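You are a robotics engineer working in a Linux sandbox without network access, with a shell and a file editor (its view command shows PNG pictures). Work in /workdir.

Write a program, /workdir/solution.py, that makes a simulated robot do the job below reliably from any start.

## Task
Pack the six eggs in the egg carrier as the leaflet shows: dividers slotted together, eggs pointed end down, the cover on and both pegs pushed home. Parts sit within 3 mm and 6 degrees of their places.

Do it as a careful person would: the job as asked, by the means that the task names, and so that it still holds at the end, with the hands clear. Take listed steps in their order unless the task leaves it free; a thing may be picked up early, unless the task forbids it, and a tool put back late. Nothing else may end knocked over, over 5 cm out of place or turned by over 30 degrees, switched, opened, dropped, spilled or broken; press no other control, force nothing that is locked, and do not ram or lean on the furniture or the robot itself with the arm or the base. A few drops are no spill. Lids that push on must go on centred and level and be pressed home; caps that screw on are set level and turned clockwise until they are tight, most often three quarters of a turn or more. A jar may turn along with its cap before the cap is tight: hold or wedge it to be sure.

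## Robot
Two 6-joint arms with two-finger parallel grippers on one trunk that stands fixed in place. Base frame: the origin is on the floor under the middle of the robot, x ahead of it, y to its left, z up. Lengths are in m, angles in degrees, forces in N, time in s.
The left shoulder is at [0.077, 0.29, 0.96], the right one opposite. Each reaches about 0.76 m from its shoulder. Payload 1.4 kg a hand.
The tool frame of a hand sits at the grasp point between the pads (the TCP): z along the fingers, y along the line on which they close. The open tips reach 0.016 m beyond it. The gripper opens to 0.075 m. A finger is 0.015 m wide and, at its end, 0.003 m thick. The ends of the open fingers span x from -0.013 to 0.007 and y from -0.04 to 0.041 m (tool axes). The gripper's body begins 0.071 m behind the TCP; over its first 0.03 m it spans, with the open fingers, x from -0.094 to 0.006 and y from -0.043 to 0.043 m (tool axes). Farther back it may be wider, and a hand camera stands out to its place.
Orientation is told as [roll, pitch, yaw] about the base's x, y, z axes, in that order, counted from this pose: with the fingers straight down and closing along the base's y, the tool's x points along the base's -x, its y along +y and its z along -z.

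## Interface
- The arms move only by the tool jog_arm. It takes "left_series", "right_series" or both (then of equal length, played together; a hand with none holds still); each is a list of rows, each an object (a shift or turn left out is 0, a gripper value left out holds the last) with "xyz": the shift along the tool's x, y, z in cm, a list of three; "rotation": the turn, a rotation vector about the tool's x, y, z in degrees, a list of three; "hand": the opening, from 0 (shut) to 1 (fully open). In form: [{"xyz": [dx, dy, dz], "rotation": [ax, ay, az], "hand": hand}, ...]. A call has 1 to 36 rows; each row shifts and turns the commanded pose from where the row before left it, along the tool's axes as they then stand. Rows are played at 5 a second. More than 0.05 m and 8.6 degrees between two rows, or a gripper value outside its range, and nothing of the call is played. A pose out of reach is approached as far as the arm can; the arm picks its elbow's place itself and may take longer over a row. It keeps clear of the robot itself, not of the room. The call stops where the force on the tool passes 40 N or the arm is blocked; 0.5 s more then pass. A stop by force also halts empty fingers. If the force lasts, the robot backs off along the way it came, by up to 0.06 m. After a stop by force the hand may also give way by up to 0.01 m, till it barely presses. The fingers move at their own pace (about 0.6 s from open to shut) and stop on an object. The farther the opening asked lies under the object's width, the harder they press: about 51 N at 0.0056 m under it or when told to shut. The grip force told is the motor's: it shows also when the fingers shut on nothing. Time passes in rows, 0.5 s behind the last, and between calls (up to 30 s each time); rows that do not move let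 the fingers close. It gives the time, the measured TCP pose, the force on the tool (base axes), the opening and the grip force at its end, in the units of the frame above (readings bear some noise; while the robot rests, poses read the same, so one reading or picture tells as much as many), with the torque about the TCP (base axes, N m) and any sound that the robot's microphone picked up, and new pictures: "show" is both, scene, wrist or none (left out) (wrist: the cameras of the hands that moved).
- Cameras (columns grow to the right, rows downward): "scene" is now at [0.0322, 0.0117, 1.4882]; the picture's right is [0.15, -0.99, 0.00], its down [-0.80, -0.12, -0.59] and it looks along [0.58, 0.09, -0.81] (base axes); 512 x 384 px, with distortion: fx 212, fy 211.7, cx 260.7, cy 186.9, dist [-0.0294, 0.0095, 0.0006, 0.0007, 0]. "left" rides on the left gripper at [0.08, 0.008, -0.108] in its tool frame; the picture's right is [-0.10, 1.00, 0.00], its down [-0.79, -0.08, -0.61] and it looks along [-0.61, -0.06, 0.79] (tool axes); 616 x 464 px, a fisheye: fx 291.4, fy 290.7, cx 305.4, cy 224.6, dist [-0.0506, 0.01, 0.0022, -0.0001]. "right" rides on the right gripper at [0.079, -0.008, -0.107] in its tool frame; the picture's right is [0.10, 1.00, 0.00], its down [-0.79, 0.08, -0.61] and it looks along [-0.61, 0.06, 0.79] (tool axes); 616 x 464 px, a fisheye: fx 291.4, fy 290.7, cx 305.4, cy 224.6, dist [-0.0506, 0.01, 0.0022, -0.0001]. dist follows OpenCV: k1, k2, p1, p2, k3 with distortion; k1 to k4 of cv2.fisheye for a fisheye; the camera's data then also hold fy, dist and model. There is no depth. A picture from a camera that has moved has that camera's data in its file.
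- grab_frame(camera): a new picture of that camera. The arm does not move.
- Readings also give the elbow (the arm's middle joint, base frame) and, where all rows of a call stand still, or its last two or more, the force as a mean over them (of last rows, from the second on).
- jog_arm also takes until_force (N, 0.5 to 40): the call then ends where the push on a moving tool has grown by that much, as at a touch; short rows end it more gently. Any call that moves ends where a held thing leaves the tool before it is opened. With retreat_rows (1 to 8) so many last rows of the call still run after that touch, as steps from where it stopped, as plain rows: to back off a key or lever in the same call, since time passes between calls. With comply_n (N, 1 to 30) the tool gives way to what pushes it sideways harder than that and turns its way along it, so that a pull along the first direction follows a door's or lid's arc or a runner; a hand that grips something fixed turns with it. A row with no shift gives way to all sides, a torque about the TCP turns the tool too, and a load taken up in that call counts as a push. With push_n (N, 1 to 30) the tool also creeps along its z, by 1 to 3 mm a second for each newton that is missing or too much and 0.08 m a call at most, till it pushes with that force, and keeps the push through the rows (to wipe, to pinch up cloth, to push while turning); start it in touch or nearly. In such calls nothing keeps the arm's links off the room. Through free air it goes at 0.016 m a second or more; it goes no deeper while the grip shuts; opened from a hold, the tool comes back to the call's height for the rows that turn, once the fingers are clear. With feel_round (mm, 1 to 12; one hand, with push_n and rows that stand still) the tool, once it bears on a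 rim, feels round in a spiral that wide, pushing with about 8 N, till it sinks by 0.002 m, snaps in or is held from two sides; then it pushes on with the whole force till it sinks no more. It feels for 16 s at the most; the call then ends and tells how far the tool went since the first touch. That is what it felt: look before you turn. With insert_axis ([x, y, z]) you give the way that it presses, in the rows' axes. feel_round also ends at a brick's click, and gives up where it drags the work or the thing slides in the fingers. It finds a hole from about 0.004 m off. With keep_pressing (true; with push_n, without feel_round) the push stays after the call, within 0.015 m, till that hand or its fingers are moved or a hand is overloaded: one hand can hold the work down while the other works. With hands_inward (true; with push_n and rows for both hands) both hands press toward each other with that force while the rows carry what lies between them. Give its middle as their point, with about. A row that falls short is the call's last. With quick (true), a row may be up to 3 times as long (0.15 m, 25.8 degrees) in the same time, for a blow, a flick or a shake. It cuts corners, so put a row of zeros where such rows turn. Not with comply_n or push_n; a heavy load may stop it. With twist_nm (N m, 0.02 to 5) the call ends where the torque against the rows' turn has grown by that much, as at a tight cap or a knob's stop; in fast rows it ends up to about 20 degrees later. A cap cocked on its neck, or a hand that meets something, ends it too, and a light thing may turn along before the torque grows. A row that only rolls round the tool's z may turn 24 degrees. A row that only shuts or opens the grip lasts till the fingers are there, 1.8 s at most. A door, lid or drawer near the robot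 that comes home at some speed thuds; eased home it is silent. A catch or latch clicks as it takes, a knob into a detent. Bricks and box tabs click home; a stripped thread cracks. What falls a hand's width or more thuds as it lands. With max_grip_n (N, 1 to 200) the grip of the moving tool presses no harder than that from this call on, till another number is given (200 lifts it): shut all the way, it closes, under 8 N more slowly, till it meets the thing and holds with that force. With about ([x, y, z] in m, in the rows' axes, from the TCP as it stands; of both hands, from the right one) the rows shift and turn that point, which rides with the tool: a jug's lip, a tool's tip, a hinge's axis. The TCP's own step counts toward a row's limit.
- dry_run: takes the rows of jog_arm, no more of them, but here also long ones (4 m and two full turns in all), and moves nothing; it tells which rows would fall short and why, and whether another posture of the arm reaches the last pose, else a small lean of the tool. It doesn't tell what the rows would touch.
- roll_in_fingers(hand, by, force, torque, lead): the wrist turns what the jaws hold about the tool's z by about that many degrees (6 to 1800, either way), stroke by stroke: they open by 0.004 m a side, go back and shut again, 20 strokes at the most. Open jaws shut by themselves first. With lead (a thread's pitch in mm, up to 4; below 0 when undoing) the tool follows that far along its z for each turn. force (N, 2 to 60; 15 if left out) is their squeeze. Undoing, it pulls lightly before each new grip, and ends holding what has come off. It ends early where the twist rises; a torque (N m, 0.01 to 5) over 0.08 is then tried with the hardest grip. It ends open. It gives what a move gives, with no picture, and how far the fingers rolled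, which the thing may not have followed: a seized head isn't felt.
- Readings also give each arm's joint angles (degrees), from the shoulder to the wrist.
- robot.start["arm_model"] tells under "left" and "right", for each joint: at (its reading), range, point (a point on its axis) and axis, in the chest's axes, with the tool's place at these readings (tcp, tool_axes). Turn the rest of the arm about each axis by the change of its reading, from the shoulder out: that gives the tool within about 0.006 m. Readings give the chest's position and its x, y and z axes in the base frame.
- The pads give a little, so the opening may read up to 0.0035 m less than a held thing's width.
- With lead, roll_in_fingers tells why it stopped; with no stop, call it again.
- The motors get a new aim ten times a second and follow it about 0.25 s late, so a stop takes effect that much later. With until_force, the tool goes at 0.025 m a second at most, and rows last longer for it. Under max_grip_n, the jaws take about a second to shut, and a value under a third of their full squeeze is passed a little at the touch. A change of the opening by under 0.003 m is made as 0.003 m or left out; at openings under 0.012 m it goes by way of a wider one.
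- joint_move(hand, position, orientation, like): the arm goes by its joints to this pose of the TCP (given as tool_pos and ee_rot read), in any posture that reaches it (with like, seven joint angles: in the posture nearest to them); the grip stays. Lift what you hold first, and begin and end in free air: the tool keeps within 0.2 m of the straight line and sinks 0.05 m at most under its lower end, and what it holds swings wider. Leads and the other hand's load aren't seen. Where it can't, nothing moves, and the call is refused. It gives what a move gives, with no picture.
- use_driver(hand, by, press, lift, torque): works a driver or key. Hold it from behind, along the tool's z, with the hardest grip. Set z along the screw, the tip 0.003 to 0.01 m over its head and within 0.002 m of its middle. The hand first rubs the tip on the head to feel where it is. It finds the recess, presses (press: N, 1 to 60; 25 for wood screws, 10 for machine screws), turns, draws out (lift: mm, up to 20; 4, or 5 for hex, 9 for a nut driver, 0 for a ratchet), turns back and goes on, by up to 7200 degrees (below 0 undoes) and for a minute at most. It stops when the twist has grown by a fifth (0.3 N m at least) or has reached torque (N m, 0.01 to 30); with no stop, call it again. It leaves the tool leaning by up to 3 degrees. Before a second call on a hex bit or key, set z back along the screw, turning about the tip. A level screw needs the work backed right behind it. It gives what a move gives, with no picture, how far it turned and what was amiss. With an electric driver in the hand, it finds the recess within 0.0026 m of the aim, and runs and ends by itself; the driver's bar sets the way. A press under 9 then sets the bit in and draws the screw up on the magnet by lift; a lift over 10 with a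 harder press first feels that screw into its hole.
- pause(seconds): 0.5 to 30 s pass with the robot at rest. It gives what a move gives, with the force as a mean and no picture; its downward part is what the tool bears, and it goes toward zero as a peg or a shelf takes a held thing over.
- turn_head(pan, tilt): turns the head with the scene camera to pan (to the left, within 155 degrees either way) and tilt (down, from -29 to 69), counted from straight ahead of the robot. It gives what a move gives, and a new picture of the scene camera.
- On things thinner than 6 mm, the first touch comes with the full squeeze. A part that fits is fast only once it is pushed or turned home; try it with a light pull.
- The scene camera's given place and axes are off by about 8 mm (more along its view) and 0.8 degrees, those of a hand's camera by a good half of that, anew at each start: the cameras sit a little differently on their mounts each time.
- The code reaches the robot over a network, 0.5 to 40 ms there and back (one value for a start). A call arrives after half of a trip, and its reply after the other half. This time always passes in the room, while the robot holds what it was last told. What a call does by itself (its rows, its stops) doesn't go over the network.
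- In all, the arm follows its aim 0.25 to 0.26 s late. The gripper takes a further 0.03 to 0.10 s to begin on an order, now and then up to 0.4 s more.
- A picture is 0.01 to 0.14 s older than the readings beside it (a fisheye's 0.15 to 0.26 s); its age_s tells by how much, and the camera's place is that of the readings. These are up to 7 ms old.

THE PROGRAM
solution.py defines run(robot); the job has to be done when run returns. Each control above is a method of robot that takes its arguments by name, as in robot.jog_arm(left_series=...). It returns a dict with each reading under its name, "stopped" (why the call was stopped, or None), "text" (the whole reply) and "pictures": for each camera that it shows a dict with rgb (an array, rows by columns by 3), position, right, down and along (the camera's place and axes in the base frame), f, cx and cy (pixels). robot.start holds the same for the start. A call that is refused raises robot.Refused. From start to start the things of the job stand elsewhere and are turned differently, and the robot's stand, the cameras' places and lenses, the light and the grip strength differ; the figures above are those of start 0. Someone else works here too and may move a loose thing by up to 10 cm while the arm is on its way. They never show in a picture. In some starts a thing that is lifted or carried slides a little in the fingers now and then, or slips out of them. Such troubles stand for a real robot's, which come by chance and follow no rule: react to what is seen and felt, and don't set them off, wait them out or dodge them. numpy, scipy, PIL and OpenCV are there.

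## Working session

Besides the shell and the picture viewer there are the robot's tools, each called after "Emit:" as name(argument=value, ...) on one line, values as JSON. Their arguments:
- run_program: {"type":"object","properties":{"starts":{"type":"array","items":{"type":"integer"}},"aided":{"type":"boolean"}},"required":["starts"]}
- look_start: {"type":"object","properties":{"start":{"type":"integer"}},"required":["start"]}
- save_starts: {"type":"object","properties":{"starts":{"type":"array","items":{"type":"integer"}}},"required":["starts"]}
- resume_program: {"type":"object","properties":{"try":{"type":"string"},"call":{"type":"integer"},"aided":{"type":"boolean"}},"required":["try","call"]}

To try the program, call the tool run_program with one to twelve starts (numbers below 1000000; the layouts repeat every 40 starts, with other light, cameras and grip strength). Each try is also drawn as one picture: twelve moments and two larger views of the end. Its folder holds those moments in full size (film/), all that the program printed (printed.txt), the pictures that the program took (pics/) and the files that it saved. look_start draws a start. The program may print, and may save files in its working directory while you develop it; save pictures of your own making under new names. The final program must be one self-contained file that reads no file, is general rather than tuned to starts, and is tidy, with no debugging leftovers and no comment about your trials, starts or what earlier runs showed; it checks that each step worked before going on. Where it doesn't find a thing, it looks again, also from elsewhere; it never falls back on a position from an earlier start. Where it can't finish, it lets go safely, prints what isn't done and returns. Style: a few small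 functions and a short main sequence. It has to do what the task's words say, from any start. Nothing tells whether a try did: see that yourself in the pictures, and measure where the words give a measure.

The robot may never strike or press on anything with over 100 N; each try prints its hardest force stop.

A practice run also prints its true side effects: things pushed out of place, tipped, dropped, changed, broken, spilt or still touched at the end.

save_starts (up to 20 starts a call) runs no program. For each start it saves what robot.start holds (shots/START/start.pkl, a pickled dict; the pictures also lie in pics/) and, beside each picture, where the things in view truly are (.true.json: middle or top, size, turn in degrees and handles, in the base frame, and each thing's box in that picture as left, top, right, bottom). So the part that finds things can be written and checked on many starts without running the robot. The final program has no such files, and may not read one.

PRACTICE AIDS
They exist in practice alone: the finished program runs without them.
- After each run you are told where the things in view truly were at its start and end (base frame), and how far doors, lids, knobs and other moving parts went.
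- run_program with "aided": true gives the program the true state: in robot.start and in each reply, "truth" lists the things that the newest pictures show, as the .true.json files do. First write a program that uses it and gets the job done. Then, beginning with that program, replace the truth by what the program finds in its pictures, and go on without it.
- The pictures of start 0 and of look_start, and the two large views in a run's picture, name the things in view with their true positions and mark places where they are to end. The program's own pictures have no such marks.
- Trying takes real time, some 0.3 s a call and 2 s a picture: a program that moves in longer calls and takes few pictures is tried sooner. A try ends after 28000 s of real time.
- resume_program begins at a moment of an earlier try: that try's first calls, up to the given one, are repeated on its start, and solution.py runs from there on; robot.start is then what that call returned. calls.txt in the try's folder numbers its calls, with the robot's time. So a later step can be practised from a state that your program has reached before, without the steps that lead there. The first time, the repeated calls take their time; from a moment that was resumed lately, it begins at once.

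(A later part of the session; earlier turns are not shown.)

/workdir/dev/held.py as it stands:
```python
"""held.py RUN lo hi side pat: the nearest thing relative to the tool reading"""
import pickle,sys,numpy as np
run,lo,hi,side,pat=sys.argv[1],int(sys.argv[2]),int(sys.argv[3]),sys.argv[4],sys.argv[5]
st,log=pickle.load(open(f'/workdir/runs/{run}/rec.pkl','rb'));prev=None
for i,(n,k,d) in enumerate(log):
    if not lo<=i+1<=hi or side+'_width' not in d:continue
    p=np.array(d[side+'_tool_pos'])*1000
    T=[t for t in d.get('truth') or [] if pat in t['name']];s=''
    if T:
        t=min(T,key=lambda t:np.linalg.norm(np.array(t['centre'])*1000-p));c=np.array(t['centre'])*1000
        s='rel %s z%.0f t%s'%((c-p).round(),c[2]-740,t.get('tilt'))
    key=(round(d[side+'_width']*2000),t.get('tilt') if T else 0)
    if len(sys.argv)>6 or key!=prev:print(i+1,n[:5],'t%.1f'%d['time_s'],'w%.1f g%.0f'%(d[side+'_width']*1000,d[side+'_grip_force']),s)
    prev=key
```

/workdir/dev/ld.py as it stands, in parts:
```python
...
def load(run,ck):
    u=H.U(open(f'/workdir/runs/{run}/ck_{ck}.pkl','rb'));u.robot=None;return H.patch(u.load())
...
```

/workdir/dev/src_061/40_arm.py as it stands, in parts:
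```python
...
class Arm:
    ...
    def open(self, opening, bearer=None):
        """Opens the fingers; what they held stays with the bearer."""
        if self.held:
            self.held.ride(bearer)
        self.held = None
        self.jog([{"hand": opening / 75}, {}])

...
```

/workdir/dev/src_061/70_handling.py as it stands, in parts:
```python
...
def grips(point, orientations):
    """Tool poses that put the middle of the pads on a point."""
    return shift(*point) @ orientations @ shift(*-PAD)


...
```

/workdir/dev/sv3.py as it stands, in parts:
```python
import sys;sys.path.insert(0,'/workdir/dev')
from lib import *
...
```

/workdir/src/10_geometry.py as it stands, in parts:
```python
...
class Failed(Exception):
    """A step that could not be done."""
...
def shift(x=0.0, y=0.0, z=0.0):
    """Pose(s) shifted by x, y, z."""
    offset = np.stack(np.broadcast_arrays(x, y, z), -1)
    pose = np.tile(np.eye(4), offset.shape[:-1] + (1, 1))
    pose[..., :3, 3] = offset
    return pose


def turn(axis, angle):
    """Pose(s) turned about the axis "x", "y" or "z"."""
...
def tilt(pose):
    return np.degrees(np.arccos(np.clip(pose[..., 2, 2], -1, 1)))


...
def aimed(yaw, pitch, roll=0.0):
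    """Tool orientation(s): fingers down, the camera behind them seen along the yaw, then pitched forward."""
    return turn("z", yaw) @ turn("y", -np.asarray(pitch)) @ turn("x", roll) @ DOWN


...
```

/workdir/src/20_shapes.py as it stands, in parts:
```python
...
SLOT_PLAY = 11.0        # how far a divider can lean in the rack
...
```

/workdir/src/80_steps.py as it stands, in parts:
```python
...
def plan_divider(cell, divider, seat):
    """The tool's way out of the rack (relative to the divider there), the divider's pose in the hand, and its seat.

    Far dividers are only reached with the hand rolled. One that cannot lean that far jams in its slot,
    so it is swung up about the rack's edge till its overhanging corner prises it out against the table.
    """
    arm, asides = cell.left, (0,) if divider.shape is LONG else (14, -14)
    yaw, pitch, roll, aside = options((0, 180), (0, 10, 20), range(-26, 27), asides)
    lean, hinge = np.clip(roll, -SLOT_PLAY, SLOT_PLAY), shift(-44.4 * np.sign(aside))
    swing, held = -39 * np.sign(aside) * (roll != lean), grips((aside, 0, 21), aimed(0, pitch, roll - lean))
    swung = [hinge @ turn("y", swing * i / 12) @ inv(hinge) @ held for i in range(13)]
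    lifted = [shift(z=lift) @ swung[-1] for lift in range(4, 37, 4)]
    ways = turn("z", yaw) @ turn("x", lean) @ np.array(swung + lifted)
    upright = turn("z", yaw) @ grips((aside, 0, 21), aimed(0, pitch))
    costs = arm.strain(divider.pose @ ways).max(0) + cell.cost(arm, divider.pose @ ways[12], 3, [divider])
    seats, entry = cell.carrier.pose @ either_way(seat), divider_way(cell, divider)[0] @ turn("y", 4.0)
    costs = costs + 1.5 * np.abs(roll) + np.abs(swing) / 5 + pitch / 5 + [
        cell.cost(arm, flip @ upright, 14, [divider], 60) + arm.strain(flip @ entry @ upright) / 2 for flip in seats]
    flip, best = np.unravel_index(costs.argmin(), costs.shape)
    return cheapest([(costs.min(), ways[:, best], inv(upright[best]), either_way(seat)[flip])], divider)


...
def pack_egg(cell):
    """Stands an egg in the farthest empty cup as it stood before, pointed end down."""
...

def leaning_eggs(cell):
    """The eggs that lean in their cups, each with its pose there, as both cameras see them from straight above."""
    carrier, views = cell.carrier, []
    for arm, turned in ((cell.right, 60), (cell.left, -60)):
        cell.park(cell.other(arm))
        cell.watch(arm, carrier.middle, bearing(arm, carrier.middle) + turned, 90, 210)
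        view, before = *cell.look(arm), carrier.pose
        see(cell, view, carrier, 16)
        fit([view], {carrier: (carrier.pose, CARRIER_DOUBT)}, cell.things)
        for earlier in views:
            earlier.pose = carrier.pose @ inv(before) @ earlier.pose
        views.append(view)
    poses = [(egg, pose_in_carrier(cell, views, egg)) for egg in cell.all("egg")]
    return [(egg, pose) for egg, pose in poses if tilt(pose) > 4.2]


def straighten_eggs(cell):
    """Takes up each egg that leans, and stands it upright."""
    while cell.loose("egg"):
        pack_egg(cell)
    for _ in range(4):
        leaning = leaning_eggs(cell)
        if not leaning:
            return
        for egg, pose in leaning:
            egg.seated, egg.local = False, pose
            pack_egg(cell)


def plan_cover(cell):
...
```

```bash
cd /workdir; sed -n 469,603p runs/062_start184/log.txt | grep -v "see l" | cut -c1-170
```

```text
1468  ##### the cover
1468  APPROACH cover
1470    travel l [436.1 418.4 844.0] q [25. 32. 93. 53. -1. 79.]
1479    slide l 7 calls way [-0.4 0.8 -31.7] err [1.2 1.1 0.2 0.0 0.1 -0.0] lead [5.0 2.1 -3.6]
1492    slide l 11 calls way [-1.8 -0.7 -22.0] err [-1.3 -0.5 -1.4 -0.1 0.2 -0.0] lead [5.4 0.2 2.3]
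1497    slide l 3 calls way [1.0 -1.2 1.8] err [0.1 -0.2 0.5 -0.1 0.0 0.1] lead [5.0 -0.8 0.9]
1501  shut l 17.7
1507  slide l 6 calls way [0.0 0.0 25.0] err [0.2 -1.3 0.6 0.1 0.1 -0.3] lead [7.7 1.5 6.0]
1507  PUT
1509    carry l 2 calls err [-2.2 -0.9 -0.9 -0.0 0.4 0.6]
1510    travel r [267.3 -129.7 1014.6] q [ 26. -31. 131.  38.  27.  25.]
1513      see r carrier 0.73 moved [-0.3 -0.7 -0.2 -0.0 0.2 -0.0]
1513    => cover [1.4 -2.2 124.3] ypr [-179.4 -0.2 0.1] grip [-2.4 0.4 54.5] F [-0.5 -0.3 -1.2]
1521    slide l 8 calls way [2.0 1.5 -14.3] err [0.2 -0.4 -0.2 -0.1 -0.0 0.1] lead [3.7 1.1 6.2]
1524      see r carrier 0.74 moved [1.8 2.2 0.1 -0.1 0.0 0.5]
1524    => cover [3.0 -1.3 109.9] ypr [179.7 0.2 -0.1] grip [-2.6 0.5 54.2] F [0.5 -1.3 -1.9]
1537    slide l 13 calls way [1.0 2.6 -26.0] err [-0.8 0.9 -1.8 0.2 0.2 -0.1] lead [3.1 -0.9 7.0]
1540    => cover [-1.3 0.1 82.0] ypr [-179.9 -0.1 0.3] grip [-2.5 0.5 54.3] F [0.7 0.0 -2.2]
1544    slide l 4 calls way [-0.4 -1.3 -5.0] err [0.1 -0.2 -0.3 -0.1 -0.1 -0.0] lead [2.5 -0.1 4.1]
1547    => cover [-0.7 0.2 77.4] ypr [-179.9 0.1 0.1] grip [-2.5 0.5 54.4] F [1.7 -1.6 -1.6]
1556    slide l 9 calls way [-0.4 -0.9 -9.3] err [-0.2 0.4 7.7 0.1 -0.1 -0.0] lead [2.2 -3.7 -8.0]
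1559    => cover [-1.1 0.3 76.6] ypr [-180.0 0.1 -0.1] grip [-2.5 0.3 54.4] F [-1.5 1.4 4.8]
1561    slide l 1 calls way [0.0 -1.3 -0.7] err [-0.2 1.1 0.5 0.0 -0.1 0.1] lead [0.1 -0.7 -0.3]
1563    slide l 2 calls way [0.3 -1.1 6.5] err [-0.2 -0.8 0.1 0.2 0.1 0.1] lead [1.3 -1.0 1.4]
1569    slide l 6 calls way [0.5 0.9 25.9] err [0.3 -0.6 1.2 -0.1 0.0 0.1] lead [3.2 0.3 6.5]
1572      see r carrier 0.76 moved [0.2 1.9 0.7 -0.1 0.1 0.1]
1572    => cover [2.7 -0.1 110.2] ypr [-179.9 0.0 -0.2] grip [-2.4 0.3 54.5] F [-0.1 0.3 -2.7]
1578    slide l 6 calls way [0.2 4.0 -0.2] err [0.1 -0.2 0.8 -0.1 -0.1 -0.0] lead [3.9 0.4 5.6]
1581    => cover [-1.0 -0.4 110.9] ypr [179.9 0.1 -0.2] grip [-2.7 0.3 54.3] F [-1.7 0.8 -2.2]
1588    slide l 7 calls way [0.1 -0.0 -26.9] err [-0.4 0.1 0.6 -0.1 -0.0 -0.1] lead [2.7 1.0 1.3]
1591    => cover [-1.7 -0.6 83.9] ypr [180.0 -0.0 0.1] grip [-2.5 0.3 54.4] F [1.1 -0.8 -1.4]
1599    slide l 8 calls way [0.4 -0.4 -6.9] err [-0.1 0.7 -0.3 0.1 0.2 0.1] lead [3.6 0.1 2.2]
1602    => cover [-2.0 0.0 76.8] ypr [179.9 -0.0 0.2] grip [-2.4 0.3 54.4] F [-1.8 1.4 -1.8]
1611    slide l 9 calls way [-0.3 -0.7 -8.8] err [0.2 -0.1 7.3 0.0 -0.1 -0.1] lead [1.2 -0.7 -8.0]
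1614    => cover [-2.1 0.3 76.3] ypr [179.9 0.1 0.0] grip [-2.5 0.3 54.5] F [-1.5 1.5 4.8]
1616    slide l 1 calls way [0.7 -0.3 -0.7] err [-0.9 0.0 0.4 -0.1 -0.1 0.1] lead [0.6 -0.0 -0.2]
1618    slide l 2 calls way [1.0 -0.0 6.6] err [-0.5 -0.2 -0.8 0.1 0.1 0.1] lead [1.8 -0.7 1.8]
1624    slide l 6 calls way [0.9 0.3 26.8] err [0.5 -0.5 0.8 -0.1 0.1 0.1] lead [2.9 -1.2 7.8]
1627      see r carrier 0.74 moved [-0.1 0.6 0.8 -0.2 0.1 -0.2]
1627    => cover [0.1 1.0 109.8] ypr [-179.7 -0.1 -0.1] grip [-2.5 0.2 54.5] F [1.4 0.1 -2.1]
1628    slide l 1 calls way [-0.8 -1.1 0.2] err [0.1 0.2 0.3 0.1 -0.1 0.2] lead [2.9 -1.2 7.8]
1631    => cover [0.5 1.1 110.8] ypr [-179.7 -0.0 -0.1] grip [-2.5 0.2 54.5] F [-0.6 1.3 -2.9]
1638    slide l 7 calls way [-1.5 -0.9 -26.8] err [0.2 -0.3 0.3 -0.1 -0.1 -0.1] lead [2.7 -0.6 2.9]
1641    => cover [1.4 -0.4 84.3] ypr [179.9 0.2 0.0] grip [-2.4 0.3 54.5] F [0.8 0.1 -1.6]
1645    slide l 4 calls way [0.2 -0.1 -7.3] err [0.2 0.5 -0.2 0.2 0.0 0.0] lead [3.8 0.8 1.8]
1648    => cover [2.2 -0.5 76.4] ypr [179.9 -0.0 0.0] grip [-2.5 0.3 54.4] F [-0.9 -0.1 -1.2]
1657    slide l 9 calls way [0.3 0.9 -8.4] err [0.5 -0.8 7.1 -0.4 -0.2 -0.0] lead [2.0 6.0 -8.0]
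1660    => cover [1.5 -0.0 75.8] ypr [179.8 -0.0 -0.2] grip [-0.3 0.2 54.1] F [-1.5 -0.6 6.5]
1662    slide l 1 calls way [2.1 1.8 -0.4] err [-1.8 -1.1 0.1 -0.1 -0.1 -0.2] lead [1.2 0.7 -0.0]
1664    slide l 2 calls way [1.9 1.2 6.9] err [-0.5 -0.2 -0.9 0.1 0.0 0.1] lead [2.2 0.2 2.6]
1670    slide l 6 calls way [0.9 0.4 26.9] err [0.3 0.6 -0.6 -0.2 0.1 0.2] lead [3.2 0.4 7.1]
1673      see r carrier 0.74 moved [-0.5 -0.9 -0.0 0.1 0.1 -0.1]
1673    => cover [1.8 0.7 109.0] ypr [-179.6 -0.0 -0.0] grip [-2.2 0.2 54.5] F [-0.7 -0.3 -2.9]
1681    slide l 8 calls way [-0.8 4.5 1.0] err [0.2 -0.1 0.8 -0.1 -0.2 -0.0] lead [4.1 0.9 3.4]
1684    => cover [-2.9 0.1 110.7] ypr [180.0 0.1 -0.2] grip [-2.4 0.2 54.4] F [0.9 0.1 -1.5]
1697    slide l 13 calls way [-0.5 -0.5 -26.7] err [-0.3 -0.2 -0.8 0.0 0.1 -0.0] lead [3.1 0.0 3.4]
1700    => cover [-3.0 0.7 83.2] ypr [-179.9 0.0 0.0] grip [-2.3 0.2 54.4] F [-1.2 1.1 -3.2]
1708    slide l 8 calls way [-0.8 -0.4 -6.2] err [-0.1 -0.9 0.0 -0.1 -0.2 -0.1] lead [2.0 0.7 1.2]
1711    => cover [-2.4 -0.2 76.7] ypr [179.9 -0.0 0.0] grip [-2.2 0.2 54.4] F [1.8 -1.5 0.2]
1720    slide l 9 calls way [0.0 0.2 -8.7] err [0.2 -0.2 7.4 0.1 -0.1 -0.1] lead [0.5 0.6 -8.0]
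1723    => cover [-2.9 0.1 76.2] ypr [179.9 0.1 -0.1] grip [-2.5 0.2 54.4] F [-1.3 0.7 4.9]
1725    slide l 1 calls way [0.7 -0.3 -0.6] err [-0.9 0.3 0.5 -0.1 -0.1 0.1] lead [0.6 -0.2 -0.3]
1727    slide l 2 calls way [1.0 -0.2 6.5] err [-0.7 0.1 -1.5 0.1 -0.0 0.2] lead [1.5 -0.7 2.7]
1733    slide l 6 calls way [1.2 -0.1 27.5] err [-1.1 -0.6 -1.6 -0.1 0.2 0.2] lead [3.4 0.3 8.0]
1736      see r carrier 0.76 moved [-0.2 0.8 0.5 -0.2 0.1 0.0]
1736    => cover [-0.8 -0.7 107.9] ypr [-179.9 -0.1 -0.2] grip [-2.5 0.2 54.4] F [0.0 -0.6 -2.7]
1743    slide l 7 calls way [1.1 -3.3 2.1] err [-0.4 0.2 -0.1 0.2 0.2 -0.2] lead [2.1 -0.4 2.4]
1746    => cover [1.9 -0.1 110.1] ypr [180.0 -0.2 0.2] grip [-2.4 0.2 54.4] F [-1.5 1.4 -2.1]
1756    slide l 10 calls way [-0.6 -0.7 -26.1] err [0.1 -0.0 -0.2 0.1 0.1 0.1] lead [2.9 0.6 1.5]
1759    => cover [2.9 -0.5 83.0] ypr [179.9 0.1 0.2] grip [-2.4 0.2 54.4] F [-1.5 2.2 -1.9]
1766    slide l 7 calls way [0.1 0.2 -6.0] err [0.0 -0.3 -0.3 0.0 -0.2 0.2] lead [2.8 -0.3 2.1]
1769    => cover [2.1 0.4 76.4] ypr [-179.7 -0.0 -0.1] grip [-0.3 0.2 54.1] F [-0.3 1.4 -2.0]
1778    slide l 9 calls way [-0.4 -0.6 -8.4] err [0.3 -0.2 6.8 0.2 -0.0 0.1] lead [0.8 -0.1 -8.0]
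1781    => cover [2.3 0.4 76.4] ypr [-179.7 0.1 0.1] grip [-0.5 0.2 54.1] F [-0.7 -0.2 4.9]
1783    slide l 1 calls way [0.1 -0.8 -0.8] err [-0.2 0.6 0.7 -0.1 -0.1 0.4] lead [0.2 -0.4 -0.5]
1785    slide l 2 calls way [0.3 -0.6 6.3] err [-0.5 -0.7 -1.4 0.1 -0.0 0.2] lead [0.9 -0.9 2.4]
1791    slide l 6 calls way [0.9 0.8 27.4] err [-0.3 -1.5 1.4 -0.0 0.0 -0.2] lead [3.0 0.4 5.8]
1791  FAILED in put : the cover does not go into its place
1791  RECOVER
1792    shut l 17.7
1792  PUT
1794    carry l 2 calls err [-3.0 0.2 -7.2 0.4 0.8 0.0]
1795    travel r [267.9 -127.4 1007.2] q [ 27. -31. 132.  36.  27.  25.]
1798      see r carrier 0.73 moved [0.6 0.2 0.7 -0.1 0.0 0.3]
1798    => cover [1.8 -3.9 117.4] ypr [179.8 -0.8 0.8] grip [-2.5 0.2 54.4] F [-0.1 -0.6 -3.4]
1807    slide l 9 calls way [2.9 2.5 -7.5] err [0.5 -0.7 1.6 -0.2 -0.1 -0.1] lead [3.2 0.8 3.3]
1810    => cover [0.2 0.3 112.1] ypr [179.9 0.2 -0.2] grip [-2.6 0.2 54.5] F [0.7 0.4 -1.2]
1818    slide l 8 calls way [-0.7 -0.2 -28.1] err [-0.1 0.3 0.2 -0.0 0.0 -0.1] lead [2.5 0.7 1.1]
1821    => cover [-0.3 -0.4 84.0] ypr [-180.0 0.1 0.1] grip [-2.6 0.2 54.4] F [0.4 0.6 -1.2]
1825    slide l 4 calls way [0.2 -0.5 -7.0] err [-0.2 0.0 -0.2 0.2 -0.0 -0.1] lead [2.6 -0.1 2.0]
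1828    => cover [0.2 0.4 76.9] ypr [179.9 0.1 -0.1] grip [-2.5 0.2 54.4] F [-1.9 0.7 -2.4]
1837    slide l 9 calls way [-0.5 0.0 -8.9] err [-0.9 0.3 -1.0 0.1 0.1 -0.0] lead [2.9 -1.0 7.9]
1840    => cover [-1.6 0.4 65.8] ypr [-179.9 -0.2 0.3] grip [-2.1 0.2 54.4] F [0.6 0.6 -3.0]
1850  slide l 10 calls way [0.0 0.0 -22.8] err [-0.5 -0.2 0.7 0.0 -0.2 0.0] lead [1.4 -0.2 -0.3]
1859  slide l 7 calls way [0.0 0.0 45.0] err [0.6 1.0 0.3 0.1 0.1 0.3] lead [2.5 -1.2 2.9]
1859  APPROVE cover
1862      see r carrier 0.76 moved [2.5 2.8 -0.4 0.0 0.2 0.3]
1862    => cover [-1.2 -0.5 43.2] ypr [179.9 0.2 -0.2] F [-0.3 0.4 -1.4]
1862  CHECKPOINT 13
1862  ##### peg 1 of 2
```

```bash
cd /workdir; python3 - <<'E'
import pickle,numpy as np
st,log=pickle.load(open('/workdir/runs/062_start184/rec.pkl','rb'))
for i in (1544,1556,1599,1611,1645,1657,1708,1720,1766,1778,1825,1837,1850):
    for j in range(i-1,i+2):
      n,k,d=log[j]
      T={t['name']:t for t in d.get('truth') or []}
      if 'carrier cover' in T and 'egg carrier' in T:
        a,b=T['carrier cover'],T['egg carrier']
        print(j+1,((np.array(a['centre'])-b['centre'])*1000).round(1),{k:v for k,v in a.items() if k not in('centre','name','size','box')},b['yaw'] if 'yaw' in b else b);break
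E
grep -c "RECOVER" runs/06*/log.txt | tr '\n' ' '; for f in runs/06*/log.txt; do awk '/#####/{s=$0} /=> cover/{if(s~/cover/)n++} END{printf "%d ",n}' $f; done
```

```text
1544 [ 1.  2. 53.] {'yaw': 91.0, 'tilt': 0, 'foot_top_z': [0.816, 0.873]} -89.0
1556 [ 1.  2. 53.] {'yaw': 91.0, 'tilt': 0, 'foot_top_z': [0.816, 0.872]} -89.0
1599 [ 0.  3. 53.] {'yaw': 91.0, 'tilt': 0, 'foot_top_z': [0.816, 0.873]} -89.0
1611 [ 0.  3. 53.] {'yaw': 91.0, 'tilt': 0, 'foot_top_z': [0.816, 0.872]} -89.0
1645 [ 0. -2. 53.] {'yaw': 91.0, 'tilt': 0, 'foot_top_z': [0.816, 0.872]} -89.0
1657 [-1. -2. 53.] {'yaw': 91.0, 'tilt': 0, 'foot_top_z': [0.816, 0.872]} -89.0
1708 [-1.  3. 53.] {'yaw': 91.0, 'tilt': 0, 'foot_top_z': [0.816, 0.872]} -89.0
1720 [-1.  3. 53.] {'yaw': 91.0, 'tilt': 0, 'foot_top_z': [0.816, 0.872]} -89.0
1766 [ 0. -2. 53.] {'yaw': 91.0, 'tilt': 0, 'foot_top_z': [0.816, 0.872]} -89.0
1778 [ 0. -2. 53.] {'yaw': 91.0, 'tilt': 0, 'foot_top_z': [0.816, 0.872]} -89.0
1825 [ 0.  1. 53.] {'yaw': 91.0, 'tilt': 0, 'foot_top_z': [0.816, 0.872]} -89.0
1837 [-1.  2. 43.] {'yaw': 91.0, 'tilt': 0, 'foot_top_z': [0.805, 0.862]} -89.0
1850 [-1.  1. 21.] {'yaw': 91.0, 'tilt': 0, 'foot_top_z': [0.784, 0.841]} -89.0
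runs/060_start115/log.txt:1 runs/060_start116/log.txt:0 runs/060_start117/log.txt:7 runs/060_start118/log.txt:0 runs/060_start119/log.txt:0 runs/060_start120/log.txt:0 runs/060_start121/log.txt:0 runs/060_start122/log.txt:0 runs/060_start123/log.txt:0 runs/060_start124/log.txt:0 runs/060_start125/log.txt:0 runs/060_start126/log.txt:1 runs/061_start127/log.txt:0 runs/061_start128/log.txt:1 runs/061_start129/log.txt:0 runs/061_start130/log.txt:0 runs/061_start131/log.txt:7 runs/061_start132/log.txt:1 runs/061_start133/log.txt:1 runs/061_start134/log.txt:0 runs/061_start135/log.txt:1 runs/061_start137/log.txt:0 runs/061_start138/log.txt:3 runs/061_start157/log.txt:0 runs/062_start160/log.txt:0 runs/062_start164/log.txt:0 runs/062_start165/log.txt:2 runs/062_start166/log.txt:1 runs/062_start171/log.txt:1 runs/062_start173/log.txt:0 runs/062_start180/log.txt:5 runs/062_start181/log.txt:0 runs/062_start184/log.txt:8 runs/062_start189/log.txt:1 runs/062_start196/log.txt:5 runs/062_start197/log.txt:0 10 6 0 7 6 6 6 6 6 6 6 6 6 6 6 6 0 6 6 6 6 6 6 6 6 6 6 6 6 10 6 8 31 6 6 6 
```

```bash
cd /workdir; awk '/##### standing/{p=1} /##### the cover/{p=0} p' runs/062_start196/log.txt | grep -v "  slide" | cut -c1-150; python3 dev/held.py 062_start196 1080 1096 right brown 1;  python3 dev/held.py 062_start196 1200 1215 left brown 1
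```

```text
1056  ##### standing the eggs upright
1057    travel r [354.8 31.0 877.7] q [55. 48. 61. 72. -4. 68.]
1059    see r carrier 0.82 moved [-0.3 -1.1 1.1 -0.1 0.1 0.1]
1060    travel r [260.0 -320.0 990.0] q [ -5. -16. 115.  70.   3.  11.]
1061    travel l [343.1 -29.7 885.4] q [-58.  46.  65.  75.  11. -75.]
1063    see l carrier 0.76 moved [0.5 -1.1 0.9 -0.1 -0.2 -0.2]
1063  LEANING [np.float64(7.1)]
1063  APPROACH egg
1064    travel l [260.0 420.0 990.0] q [ 28.  -7. 109.  71.  -6. -30.]
1065    travel r [340.3 -55.4 849.0] q [ 40.  26. 101.  51. -10. -85.]
1067    see r egg 0.88 moved [0.6 1.7 -3.2 0.4 0.6 -0.2]
1076    see r egg 0.79 moved [0.3 -0.8 0.5 -0.0 -0.0 0.0]
1089    see r egg 0.76 moved [0.0 -0.1 -0.1 0.0 -0.0 -0.0]
1091  shut r 41.3
1093  FAILED in slide : the right arm was stopped: stopped in row 1 (right hand): the held thing left the tool; the commanded pose is now the measured
1093  RECOVER
1094    shut r 35.4
1103    REFIND egg
1104      travel r [309.5 -60.3 977.0] q [ 43.  16.  87.  68.  -4. -33.]
1107      travel r [332.7 -98.1 977.0] q [39. 14. 88. 68.  8. 41.]
1109  APPROACH egg
1110    travel r [347.8 -62.3 850.3] q [ 33.  29.  98.  51.   2. -70.]
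1112    see r egg 0.81 moved [-0.9 -0.8 3.5 0.9 -0.1 -0.5]
1120    see r egg 0.77 moved [-0.1 0.3 -0.3 0.2 -0.1 -0.0]
1128    see r egg 0.67 moved [0.3 -0.3 -0.8 0.1 -0.1 -0.0]
1130  shut r 38.3
1133  PUT
1134    carry r 1 calls err [-0.7 -0.4 -2.8 -0.1 0.4 -0.1]
1136      see r carrier 0.92 moved [-0.4 2.2 -1.9 0.2 0.1 -0.0]
1136      see r egg 0.65 moved [-0.4 1.4 -0.4 0.2 -0.2 0.0]
1136    => egg [-62.8 31.7 53.4] ypr [-135.2 0.1 -0.2] grip [3.8 1.0 55.3] F [0.6 0.5 -1.1]
1148      see r carrier 0.87 moved [0.8 -1.3 -0.5 0.0 0.2 -0.2]
1148    => egg [-60.8 32.0 39.3] ypr [-134.7 -0.1 0.0] grip [3.8 1.0 55.4] F [-0.8 -0.7 -0.8]
1160      see r carrier 0.80 moved [-1.0 0.8 0.1 -0.1 -0.1 0.2]
1160    => egg [-63.4 30.4 17.0] ypr [-135.3 0.1 -0.3] grip [3.8 1.1 55.3] F [-0.6 -1.5 -0.6]
1171      see r carrier 0.73 moved [0.1 0.4 -0.4 -0.0 -0.0 -0.0]
1171    => egg [-62.7 31.0 7.4] ypr [-134.9 0.2 0.0] grip [3.7 1.1 55.3] F [0.7 0.2 3.3]
1180  APPROVE egg
1182      see r carrier 0.81 moved [0.3 -0.4 0.6 0.1 0.1 0.0]
1182      see r egg 0.87 moved [0.1 0.6 0.8 0.1 0.0 -0.0]
1182    => egg [-62.1 31.2 8.6] ypr [-135.0 0.2 0.1] F [0.0 -0.2 -0.4]
1183    travel r [354.9 30.6 877.6] q [56. 48. 60. 72. -4. 68.]
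1185    see r carrier 0.82 moved [-0.1 -0.2 1.3 -0.1 0.1 0.1]
1186    travel r [260.0 -320.0 990.0] q [ -5. -16. 115.  70.   2.  10.]
1187    travel l [343.4 -29.2 885.6] q [-58.  46.  66.  74.  11. -75.]
1189    see l carrier 0.77 moved [0.2 -1.8 0.7 -0.2 -0.1 -0.1]
1189  LEANING [np.float64(9.1)]
1189  APPROACH egg
1190    travel l [339.5 -56.8 849.0] q [-51.  45.  73.  53.   0.   5.]
1192    see l egg 0.77 moved [2.0 -0.9 -0.2 -0.2 -0.3 -0.2]
1199    see l egg 0.77 moved [0.2 0.0 -0.0 -0.1 -0.0 0.0]
1206    see l egg 0.69 moved [-0.0 -0.4 -0.2 -0.0 -0.0 -0.0]
1208  shut l 41.3
1211  PUT
1212  RECOVER
1213    shut l 0.0
1222    REFIND egg
1223      travel l [260.0 420.0 990.0] q [ 28.  -6. 109.  70.  -7. -30.]
1224      travel r [282.9 -64.6 972.1] q [ 48.   6. 100.  60. -10. -36.]
1227      travel r [333.4 -100.3 979.4] q [38. 14. 88. 69.  7. 41.]
1229  APPROACH egg
1230    travel r [260.0 -320.0 990.0] q [ -5. -16. 115.  69.   3.  10.]
1231    travel l [341.5 -57.9 848.6] q [-50.  45.  71.  54.  -1.   5.]
1233    see l egg 0.85 moved [-0.6 0.3 1.2 0.3 0.3 -0.8]
1242    see l egg 0.81 moved [0.9 0.8 -0.2 -0.1 0.1 0.0]
1254    see l egg 0.66 moved [-0.9 -1.1 -0.3 -0.1 0.1 0.0]
1257    see l egg 0.70 moved [-0.1 -0.6 0.1 -0.1 0.1 0.0]
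1259  shut l 41.3
1262  PUT
1263    carry l 1 calls err [-4.1 0.9 -5.3 0.4 0.4 -0.0]
1265      see l carrier 0.91 moved [1.5 -0.6 -0.4 -0.2 -0.0 0.1]
1265      see l egg 0.69 moved [-0.7 0.6 -0.8 -0.0 0.1 -0.0]
1265    => egg [-60.2 37.6 47.6] ypr [-142.6 1.1 -0.0] grip [7.8 0.7 48.2] F [0.7 -2.8 -0.3]
1276      see l carrier 0.84 moved [-0.3 -0.5 0.1 0.0 -0.1 -0.2]
1276    => egg [-60.4 31.0 39.0] ypr [-142.2 0.4 -0.1] grip [7.8 0.7 48.1] F [-0.4 -0.1 -1.1]
1287      see l carrier 0.73 moved [-1.3 -0.6 -0.1 -0.1 -0.0 -0.2]
1287      see l egg 0.39 moved [-0.5 1.2 0.4 0.1 -0.0 0.0]
1287    => egg [-60.4 30.3 17.7] ypr [-142.4 0.1 0.1] grip [8.8 1.1 47.3] F [-0.4 -0.4 -0.5]
1293      see l carrier 0.74 moved [0.4 -0.3 -0.5 -0.0 -0.0 -0.1]
1293    => egg [-61.7 30.8 7.4] ypr [-142.6 0.1 0.2] grip [8.8 1.1 47.3] F [1.5 -0.3 1.4]
1302  APPROVE egg
1304      see l carrier 0.74 moved [0.0 0.2 0.6 0.1 0.2 0.3]
1304      see l egg 0.76 moved [0.7 -0.2 -0.0 -0.1 0.1 -0.0]
1304    => egg [-62.1 30.2 7.4] ypr [-142.6 0.0 0.0] F [1.2 0.4 -0.5]
1305    travel l [260.0 420.0 990.0] q [ 28.  -6. 108.  71.  -7. -30.]
1306    travel r [355.5 27.5 879.3] q [55. 48. 62. 72. -3. 68.]
1308    see r carrier 0.79 moved [-0.2 3.1 -0.6 0.3 0.1 0.1]
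1309    travel r [260.0 -320.0 990.0] q [ -5. -16. 115.  70.   2.  11.]
1310    travel l [343.7 -29.7 885.3] q [-58.  46.  66.  74.  11. -75.]
1312    see l carrier 0.76 moved [0.3 -1.3 1.0 -0.0 -0.2 0.0]
1312  LEANING [np.float64(5.6)]
1312  APPROACH egg
1313    travel l [260.0 420.0 990.0] q [ 29.  -6. 109.  71.  -7. -30.]
1314    travel r [347.0 -62.8 850.1] q [ 33.  29.  98.  52.   2. -70.]
1316    see r egg 0.88 moved [0.2 2.2 -2.8 0.0 -0.4 0.3]
1325    see r egg 0.91 moved [-0.5 0.0 0.2 -0.0 -0.0 0.0]
1338    see r egg 0.86 moved [0.3 -0.4 0.2 -0.1 -0.0 0.0]
1340  shut r 41.6
1343  PUT
1344    carry r 1 calls err [-0.1 -0.6 -4.7 -0.5 0.2 0.1]
1346      see r carrier 0.90 moved [-0.8 2.2 -1.9 0.3 0.1 -0.1]
1346      see r egg 0.69 moved [0.1 0.0 -0.5 -0.0 -0.0 0.0]
1346    => egg [-64.4 30.5 51.1] ypr [-142.3 -0.6 -0.6] grip [1.3 -0.6 50.3] F [1.2 0.9 -1.8]
1353      see r carrier 0.84 moved [0.4 -0.5 -0.1 0.0 0.1 -0.1]
1353    => egg [-62.1 31.3 38.8] ypr [-142.4 -0.2 -0.1] grip [1.3 -0.6 50.3] F [-0.8 -1.0 -0.5]
1367      see r carrier 0.80 moved [0.6 -0.6 -0.1 -0.1 -0.1 -0.1]
1367    => egg [-62.2 32.1 16.8] ypr [-142.5 0.1 -0.1] grip [1.3 -0.6 50.2] F [-0.9 -0.4 -1.0]
1377      see r carrier 0.74 moved [-0.9 1.3 0.0 -0.1 -0.1 0.1]
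1377    => egg [-62.7 30.0 5.8] ypr [-142.7 0.3 -0.1] grip [1.2 -0.6 50.2] F [1.5 0.7 0.1]
1386  APPROVE egg
1388      see r carrier 0.82 moved [-0.2 0.1 0.2 0.2 0.2 0.2]
1388      see r egg 0.92 moved [-0.2 0.3 0.2 -0.0 -0.0 -0.0]
1388    => egg [-62.4 30.2 6.0] ypr [-142.7 0.2 -0.1] F [-0.1 -0.6 -0.9]
1389    travel r [354.6 31.1 877.6] q [56. 48. 60. 73. -3. 68.]
1391    see r carrier 0.80 moved [0.0 -1.1 1.2 -0.2 -0.0 -0.0]
1392    travel r [260.0 -320.0 990.0] q [ -5. -16. 115.  70.   2.  11.]
1393    travel l [343.1 -29.5 885.4] q [-58.  46.  66.  74.  11. -75.]
1395    see l carrier 0.76 moved [0.5 -1.6 0.9 -0.1 -0.1 -0.2]
1395  LEANING []
1395  CHECKPOINT 12
1080 jog_a t1052.0 w51.0 g0 rel [  9.  -9. -27.] z34 t7
1081 jog_a t1052.7 w51.0 g0 rel [  8.  -9. -24.] z34 t7
1082 jog_a t1053.4 w51.0 g0 rel [  8.  -9. -22.] z34 t7
1083 jog_a t1054.1 w51.0 g0 rel [  8.  -9. -22.] z34 t7
1084 jog_a t1054.8 w51.0 g0 rel [  9.  -9. -22.] z34 t7
1085 jog_a t1055.6 w51.0 g0 rel [  8.  -8. -22.] z34 t7
1086 jog_a t1056.3 w51.0 g0 rel [  8.  -8. -22.] z34 t7
1087 jog_a t1057.0 w51.0 g0 rel [  9.  -8. -22.] z34 t7
1088 pause t1058.0 w51.0 g0 rel [  9.  -8. -22.] z34 t7
1090 jog_a t1058.8 w51.0 g0 rel [  9.  -9. -22.] z34 t7
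1091 jog_a t1060.7 w41.3 g23 rel [  9. -10. -22.] z34 t8
1092 jog_a t1061.5 w41.3 g24 rel [  9.  -9. -23.] z35 t8
1093 jog_a t1063.1 w35.4 g22 rel [ 10. -10. -33.] z34 t19
1094 jog_a t1064.4 w35.4 g21 rel [ 10. -10. -33.] z34 t19
1095 jog_a t1065.1 w35.4 g22 rel [ 10. -10. -33.] z34 t19
1096 jog_a t1066.2 w47.5 g0 rel [ 10. -10. -33.] z34 t19
1200 jog_a t1185.6 w51.0 g0 rel [ -0. -11. -41.] z34 t10
1201 jog_a t1186.3 w51.0 g0 rel [  0. -11. -35.] z34 t10
1202 jog_a t1187.1 w51.0 g0 rel [  0. -11. -30.] z34 t10
1203 jog_a t1187.8 w51.0 g0 rel [  1. -13. -24.] z34 t10
1204 jog_a t1188.5 w51.0 g0 rel [ -0. -11. -22.] z34 t10
1205 pause t1189.5 w51.0 g0 rel [ -1. -11. -22.] z34 t10
1207 jog_a t1190.3 w51.0 g0 rel [  1. -12. -20.] z34 t10
1208 jog_a t1192.2 w41.3 g23 rel [  2. -11. -20.] z34 t10
1209 jog_a t1193.0 w41.3 g24 rel [  2. -11. -21.] z34 t10
1210 jog_a t1193.7 w41.3 g24 rel [  2. -11. -21.] z38 t10
1211 jog_a t1194.4 w42.4 g0 rel [  6. -15. -35.] z35 t20
1212 jog_a t1195.2 w22.4 g0 rel [  3. -13. -39.] z34 t14
1213 jog_a t1196.5 w0.0 g21 rel [  2. -11. -43.] z34 t16
1214 jog_a t1197.2 w0.0 g21 rel [  3. -10. -43.] z34 t16
1215 jog_a t1198.4 w11.9 g0 rel [  3. -10. -44.] z34 t16
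```

```bash
cd /workdir; python3 - <<'E'
import sys
sys.path.insert(0,'/workdir/dev'); from sub import *
f='src/80_steps.py'
sub(f,"""    so it is swung up about the rack's edge till its overhanging corner prises it out against the table.
""","""    so it is swung up about the rack's edge till its overhanging corner prises it out against the table.
    After a setback it is taken a little higher, in case a finger has caught a rail.
""")
sub(f,"""    lean, hinge = np.clip(roll, -SLOT_PLAY, SLOT_PLAY), shift(-44.4 * np.sign(aside))
    swing, held = -39 * np.sign(aside) * (roll != lean), grips((aside, 0, 21), aimed(0, pitch, roll - lean))
""","""    lean, hinge = np.clip(roll, -SLOT_PLAY, SLOT_PLAY), shift(-44.4 * np.sign(aside))
    spot = aside, 0, 21 + 2 * (cell.setbacks % 3)
    swing, held = -39 * np.sign(aside) * (roll != lean), grips(spot, aimed(0, pitch, roll - lean))
""")
sub(f,"upright = turn(\"z\", yaw) @ grips((aside, 0, 21), aimed(0, pitch))","upright = turn(\"z\", yaw) @ grips(spot, aimed(0, pitch))")
sub(f,'''def leaning_eggs(cell):
    """The eggs that lean in their cups, each with its pose there, as both cameras see them from straight above."""''','''def leaning_eggs(cell, most):
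    """The eggs that lean by more than so much, each with its pose in the carrier, as both cameras see from above."""''')
sub(f,"if tilt(pose) > 4.2]","if tilt(pose) > most]")
sub(f,"""    for _ in range(4):
        leaning = leaning_eggs(cell)
""","""    for most in (4.2, 4.2, 4.2, 5, 6):
        leaning = leaning_eggs(cell, most)
""")
sub(f,"""            egg.seated, egg.local = False, pose
            pack_egg(cell)
""","""            egg.seated, egg.local = False, pose
            pack_egg(cell)
    raise Failed("an egg keeps leaning")
""")
E
awk 'length>120{print FILENAME": "FNR}' src/*.py; wc -l src/*.py; grep -n "leaning" dev/harness.py; cat src/10_geometry.py; sed -n 1,111p src/20_shapes.py
```

```text
  140 src/10_geometry.py
  238 src/20_shapes.py
  316 src/30_vision.py
  129 src/40_arm.py
  161 src/50_cell.py
  190 src/60_survey.py
  276 src/70_handling.py
  378 src/80_steps.py
   77 src/90_main.py
 1905 total
61:    wrap('leaning_eggs',lambda st,r,cell:(log('LEANING',[round(np.degrees(np.arccos(p[2,2])),1) for e,p in r]),r and note('leaning',[round(float(np.degrees(np.arccos(p[2,2]))),1) for e,p in r])))
"""Packs six eggs in the egg carrier: dividers, eggs, cover, pegs.

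Lengths are in mm and angles in degrees. A pose is a 4 x 4 matrix in the base frame.
"""
from itertools import product

import cv2
import numpy as np
from scipy.optimize import least_squares
from scipy.sparse.csgraph import dijkstra
from scipy.spatial.transform import Rotation

TABLE, TABLE_EDGE = 740.0, 180.0        # the height of the table top, and the least x at which a part can stand


class Failed(Exception):
    """A step that could not be done."""


class Lost(Failed):
    """A thing is not where it was believed to be."""

    def __init__(self, thing):
        super().__init__(f"the {thing.name} is not where it was")
        self.thing = thing.original


# ---------------------------------------------------------------- poses

def shift(x=0.0, y=0.0, z=0.0):
    """Pose(s) shifted by x, y, z."""
    offset = np.stack(np.broadcast_arrays(x, y, z), -1)
    pose = np.tile(np.eye(4), offset.shape[:-1] + (1, 1))
    pose[..., :3, 3] = offset
    return pose


def turn(axis, angle):
    """Pose(s) turned about the axis "x", "y" or "z"."""
    i, j = {"x": (1, 2), "y": (2, 0), "z": (0, 1)}[axis]
    angle = np.radians(angle)
    pose = np.tile(np.eye(4), angle.shape + (1, 1))
    pose[..., i, i] = pose[..., j, j] = np.cos(angle)
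    pose[..., j, i], pose[..., i, j] = np.sin(angle), -np.sin(angle)
    return pose


def to_pose(step):
    """Pose of a shift and a rotation vector."""
    pose = shift(*step[:3])
    pose[:3, :3] = Rotation.from_rotvec(step[3:], degrees=True).as_matrix()
    return pose


def to_step(pose):
    """Shift and rotation vector of a pose."""
    return np.r_[pose[:3, 3], Rotation.from_matrix(pose[:3, :3]).as_rotvec(degrees=True)]


def nudged(pose, step):
    """The pose shifted and turned in place by a step that is given in base axes."""
    result = to_pose(np.r_[0, 0, 0, step[3:]]) @ pose
    result[:3, 3] = pose[:3, 3] + step[:3]
    return result


def between(a, b):
    """The step(s) that nudge pose(s) a into pose(s) b."""
    turned = Rotation.from_matrix((b @ inv(a))[..., :3, :3]).as_rotvec(degrees=True)
    return np.concatenate([b[..., :3, 3] - a[..., :3, 3], turned], -1)


def apply(pose, points):
    """Points carried by pose(s)."""
    return points @ np.swapaxes(pose[..., :3, :3], -1, -2) + pose[..., None, :3, 3]


def heading(pose):
    return np.degrees(np.arctan2(pose[..., 1, 0], pose[..., 0, 0]))


def tilt(pose):
    return np.degrees(np.arccos(np.clip(pose[..., 2, 2], -1, 1)))


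def flat(x, y, yaw=0.0, height=0.0):
    """Pose(s) lying level on the table."""
    return shift(x, y, TABLE + height) @ turn("z", yaw)


inv, norm = np.linalg.inv, np.linalg.norm
DOWN = turn("y", 180.0)


def options(*ranges):
    """Every combination of the ranges' values, as one array for each range."""
    return np.array(list(product(*ranges)), float).T


def aimed(yaw, pitch, roll=0.0):
    """Tool orientation(s): fingers down, the camera behind them seen along the yaw, then pitched forward."""
    return turn("z", yaw) @ turn("y", -np.asarray(pitch)) @ turn("x", roll) @ DOWN


# ---------------------------------------------------------------- kinematics

UPPER_ARM, FOREARM, WRIST, TOOL = 264.0, (245.0, 60.0), 74.0, shift(44.0, 0.0, 166.5)


def links(root, q):
    """Poses of the elbow, the wrist and the tool for joints q = (pan, shoulder, elbow, pitch, roll, spin)."""
    pan, shoulder, elbow, pitch, roll, spin = np.moveaxis(q, -1, 0)
    a = shift(*root) @ turn("z", pan) @ shift(20.0) @ turn("y", shoulder) @ shift(z=UPPER_ARM)
    b = a @ turn("y", elbow - 90) @ shift(FOREARM[0], 0.0, FOREARM[1])
    c = b @ turn("y", pitch - 90) @ shift(z=-WRIST) @ turn("x", roll) @ turn("z", spin) @ DOWN @ TOOL
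    return a, b, c


def forward(root, q):
    return links(root, q)[2]


def inverse(root, tool):
    """Joints for tool pose(s), and the reach that is left (below 0: too far, the arm stops short)."""
    wrist = tool @ inv(DOWN @ TOOL)
    x, y, z = np.moveaxis(wrist[..., :3, 3] - root, -1, 0)
    pan = np.degrees(np.arctan2(y, x))
    local = turn("z", -pan) @ wrist
    lean = np.arctan2(local[..., 0, 2], local[..., 2, 2])
    roll = np.arcsin(np.clip(-local[..., 1, 2], -1, 1))
    spin = np.arctan2(local[..., 1, 0], local[..., 1, 1])
    out, up = np.hypot(x, y) - 20 + WRIST * np.sin(lean), z + WRIST * np.cos(lean)
    fore, crank = np.hypot(*FOREARM), np.arctan2(*FOREARM[::-1])
    spare = UPPER_ARM + fore - np.hypot(out, up)
    span = np.minimum(np.hypot(out, up), UPPER_ARM + fore - 2.5)
    bend = np.arccos(np.clip((span ** 2 - UPPER_ARM ** 2 - fore ** 2) / (2 * UPPER_ARM * fore), -1, 1))
    shoulder = np.arccos(np.clip(up / span, -1, 1)) - np.arctan2(fore * np.sin(bend), UPPER_ARM + fore * np.cos(bend))
    elbow = bend + crank
    angles = np.degrees([shoulder, elbow, lean + np.pi - shoulder - elbow, roll, spin])
    return np.stack([pan, *angles], -1), spare


# ---------------------------------------------------------------- shapes

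# Mean and spread of (log red/green, log green/blue, log green), relative to the table top.
COLOURS = {
    "wood": ((0.125, 0.22, -0.3), (0.06, 0.095, 0.9)),
    "egg": ((0.29, 0.27, -0.4), (0.07, 0.10, 0.7)),
    "red": ((0.75, 0.0, -1.0), (0.25, 0.20, 1.0)),
    "brown": ((0.27, 0.04, -1.0), (0.12, 0.11, 0.6)),
    "dark": ((0.05, -0.04, -1.1), (0.30, 0.14, 0.55)),
}


def along(line, spacing):
    """Evenly spaced points on a polyline, and its direction at each."""
    points, directions = [], []
    for a, b in zip(np.array(line[:-1], float), np.array(line[1:], float)):
        count = max(1, round(norm(b - a) / spacing))
        points.append(a + (np.arange(count)[:, None] + 0.5) / count * (b - a))
        directions.append(np.tile((b - a) / norm(b - a), (count, 1)))
    return np.concatenate(points), np.concatenate(directions)


def mirrored(items, signs=((1, 1), (1, -1), (-1, 1), (-1, -1))):
    """Polylines or boxes (pairs of corners) together with their mirror images in x and y."""
    return [np.array(item, float) * (sx, sy, 1) for item in items for sx, sy in signs]


def circle(x, y, z, radius):
    return [(x + radius * np.cos(a), y + radius * np.sin(a), z) for a in np.linspace(0, 2 * np.pi, 21)]


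def block(x, y, bottom, top):
    """The edges of one quarter of a centred box."""
    return [[(0, y, z), (x, y, z), (x, 0, z)] for z in (bottom, top)] + [[(x, y, bottom), (x, y, top)]]


class Shape:
    """A part's edges, and boxes that fill it. The origin is the middle of its underside."""

    rounding = 0.0

    def __init__(self, colour, lines, boxes, spacing=4.0, symmetry=180):
        self.colour, self.lines, self.symmetry = colour, lines, symmetry
        self.points, self.directions = map(np.concatenate, zip(*(along(line, spacing) for line in lines)))
        self.boxes = np.unique(np.sort(np.array(boxes, float), axis=1), axis=0)
        self.middle = (self.points.min(0) + self.points.max(0)) / 2
        self.radius = norm(self.points[:, :2], axis=1).max()

    def edges(self, eye):
        return self.points, self.directions


class EggShape:
    """An egg standing on its pointed end; its only edge is its outline."""

    colour, symmetry, rounding, radius, middle = "egg", 0, 21.5, 21.5, np.array([0.0, 0.0, 29.0])
    boxes = np.array([[(0.0, 0.0, 23.0), (0.0, 0.0, 34.5)]])

    def __init__(self):
        polar, around = np.arccos(np.linspace(-0.999, 0.999, 3000)), np.arange(3000) * np.pi * (3 - 5 ** 0.5)
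        self.points = self.surface(polar, around)
        normals = np.cross(self.surface(polar, around + 1e-4) - self.points,
                           self.surface(polar + 1e-4, around) - self.points)
        self.normals = normals / norm(normals, axis=1, keepdims=True)

    @staticmethod
    def surface(polar, around):
        radius = 21.45 * np.sin(polar) ** 0.87 * (1 - 0.08 * np.cos(polar))
        return np.stack([radius * np.cos(around), radius * np.sin(around), 28 * (1 - np.cos(polar))], -1)

    def edges(self, eye):
        rays = (self.points - eye) / norm(self.points - eye, axis=1, keepdims=True)
        grazing = np.abs((rays * self.normals).sum(1)) < 0.03
        return self.points[grazing], np.cross(self.normals[grazing], rays[grazing])


class PegShape(Shape):
    """A peg with its tip along x. The head's edges are rounded, so where they show depends on the eye."""

    centre, half, fillet = np.array([-16.0, 0.0, 10.0]), np.array([9.0, 7.0, 10.0]), 2.2

    def __init__(self):
        (x, y, z), inset = self.half - self.fillet, self.half - 0.3 * self.fillet
        shank = [[(-7, 6.1, height), (18, 6.1, height), (25, 3.5, height), (25, 0, height)] for height in (0, 7)]
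        lines = [line + self.centre for line in mirrored(block(x, y, -z, z))] + mirrored(shank, ((1, 1), (1, -1)))
        boxes = [(self.centre - inset, self.centre + inset), ((-8, -6, 0), (18, 6, 7)), ((18, -3.5, 0), (25, 3.5, 7))]
        super().__init__("red", lines, boxes, 2.0, 360)

    def edges(self, eye):
        outward = np.sign(self.points - self.centre) * (1 - np.abs(self.directions)) / 2 ** 0.5
        grazing = np.cross(self.directions, self.points - eye)
        grazing /= norm(grazing, axis=1, keepdims=True)
        lean = (grazing * outward).sum(1, keepdims=True)
        bulge = np.where(np.abs(lean) > 0.707, grazing * np.sign(lean), outward)
        return self.points + self.fillet * bulge * (self.points[:, :1] < -7), self.directions


class FullTrayShape(Shape):
    """The tray with an egg in each cup, which tells it from other brown rectangles."""

    def __init__(self):
        eggs = [(cup + (-14, -14, 9), cup + (14, 14, 48)) for cup in TRAY_CUPS]
        super().__init__(TRAY.colour, TRAY.lines, [*TRAY.boxes, *eggs])

    def edges(self, eye):
        outlines = [(cup, *EGG.edges(eye - cup)) for cup in TRAY_CUPS]
        return (np.concatenate([self.points, *(cup + points[::3] for cup, points, _ in outlines)]),
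                np.concatenate([self.directions, *(directions[::3] for _, _, directions in outlines)]))
```

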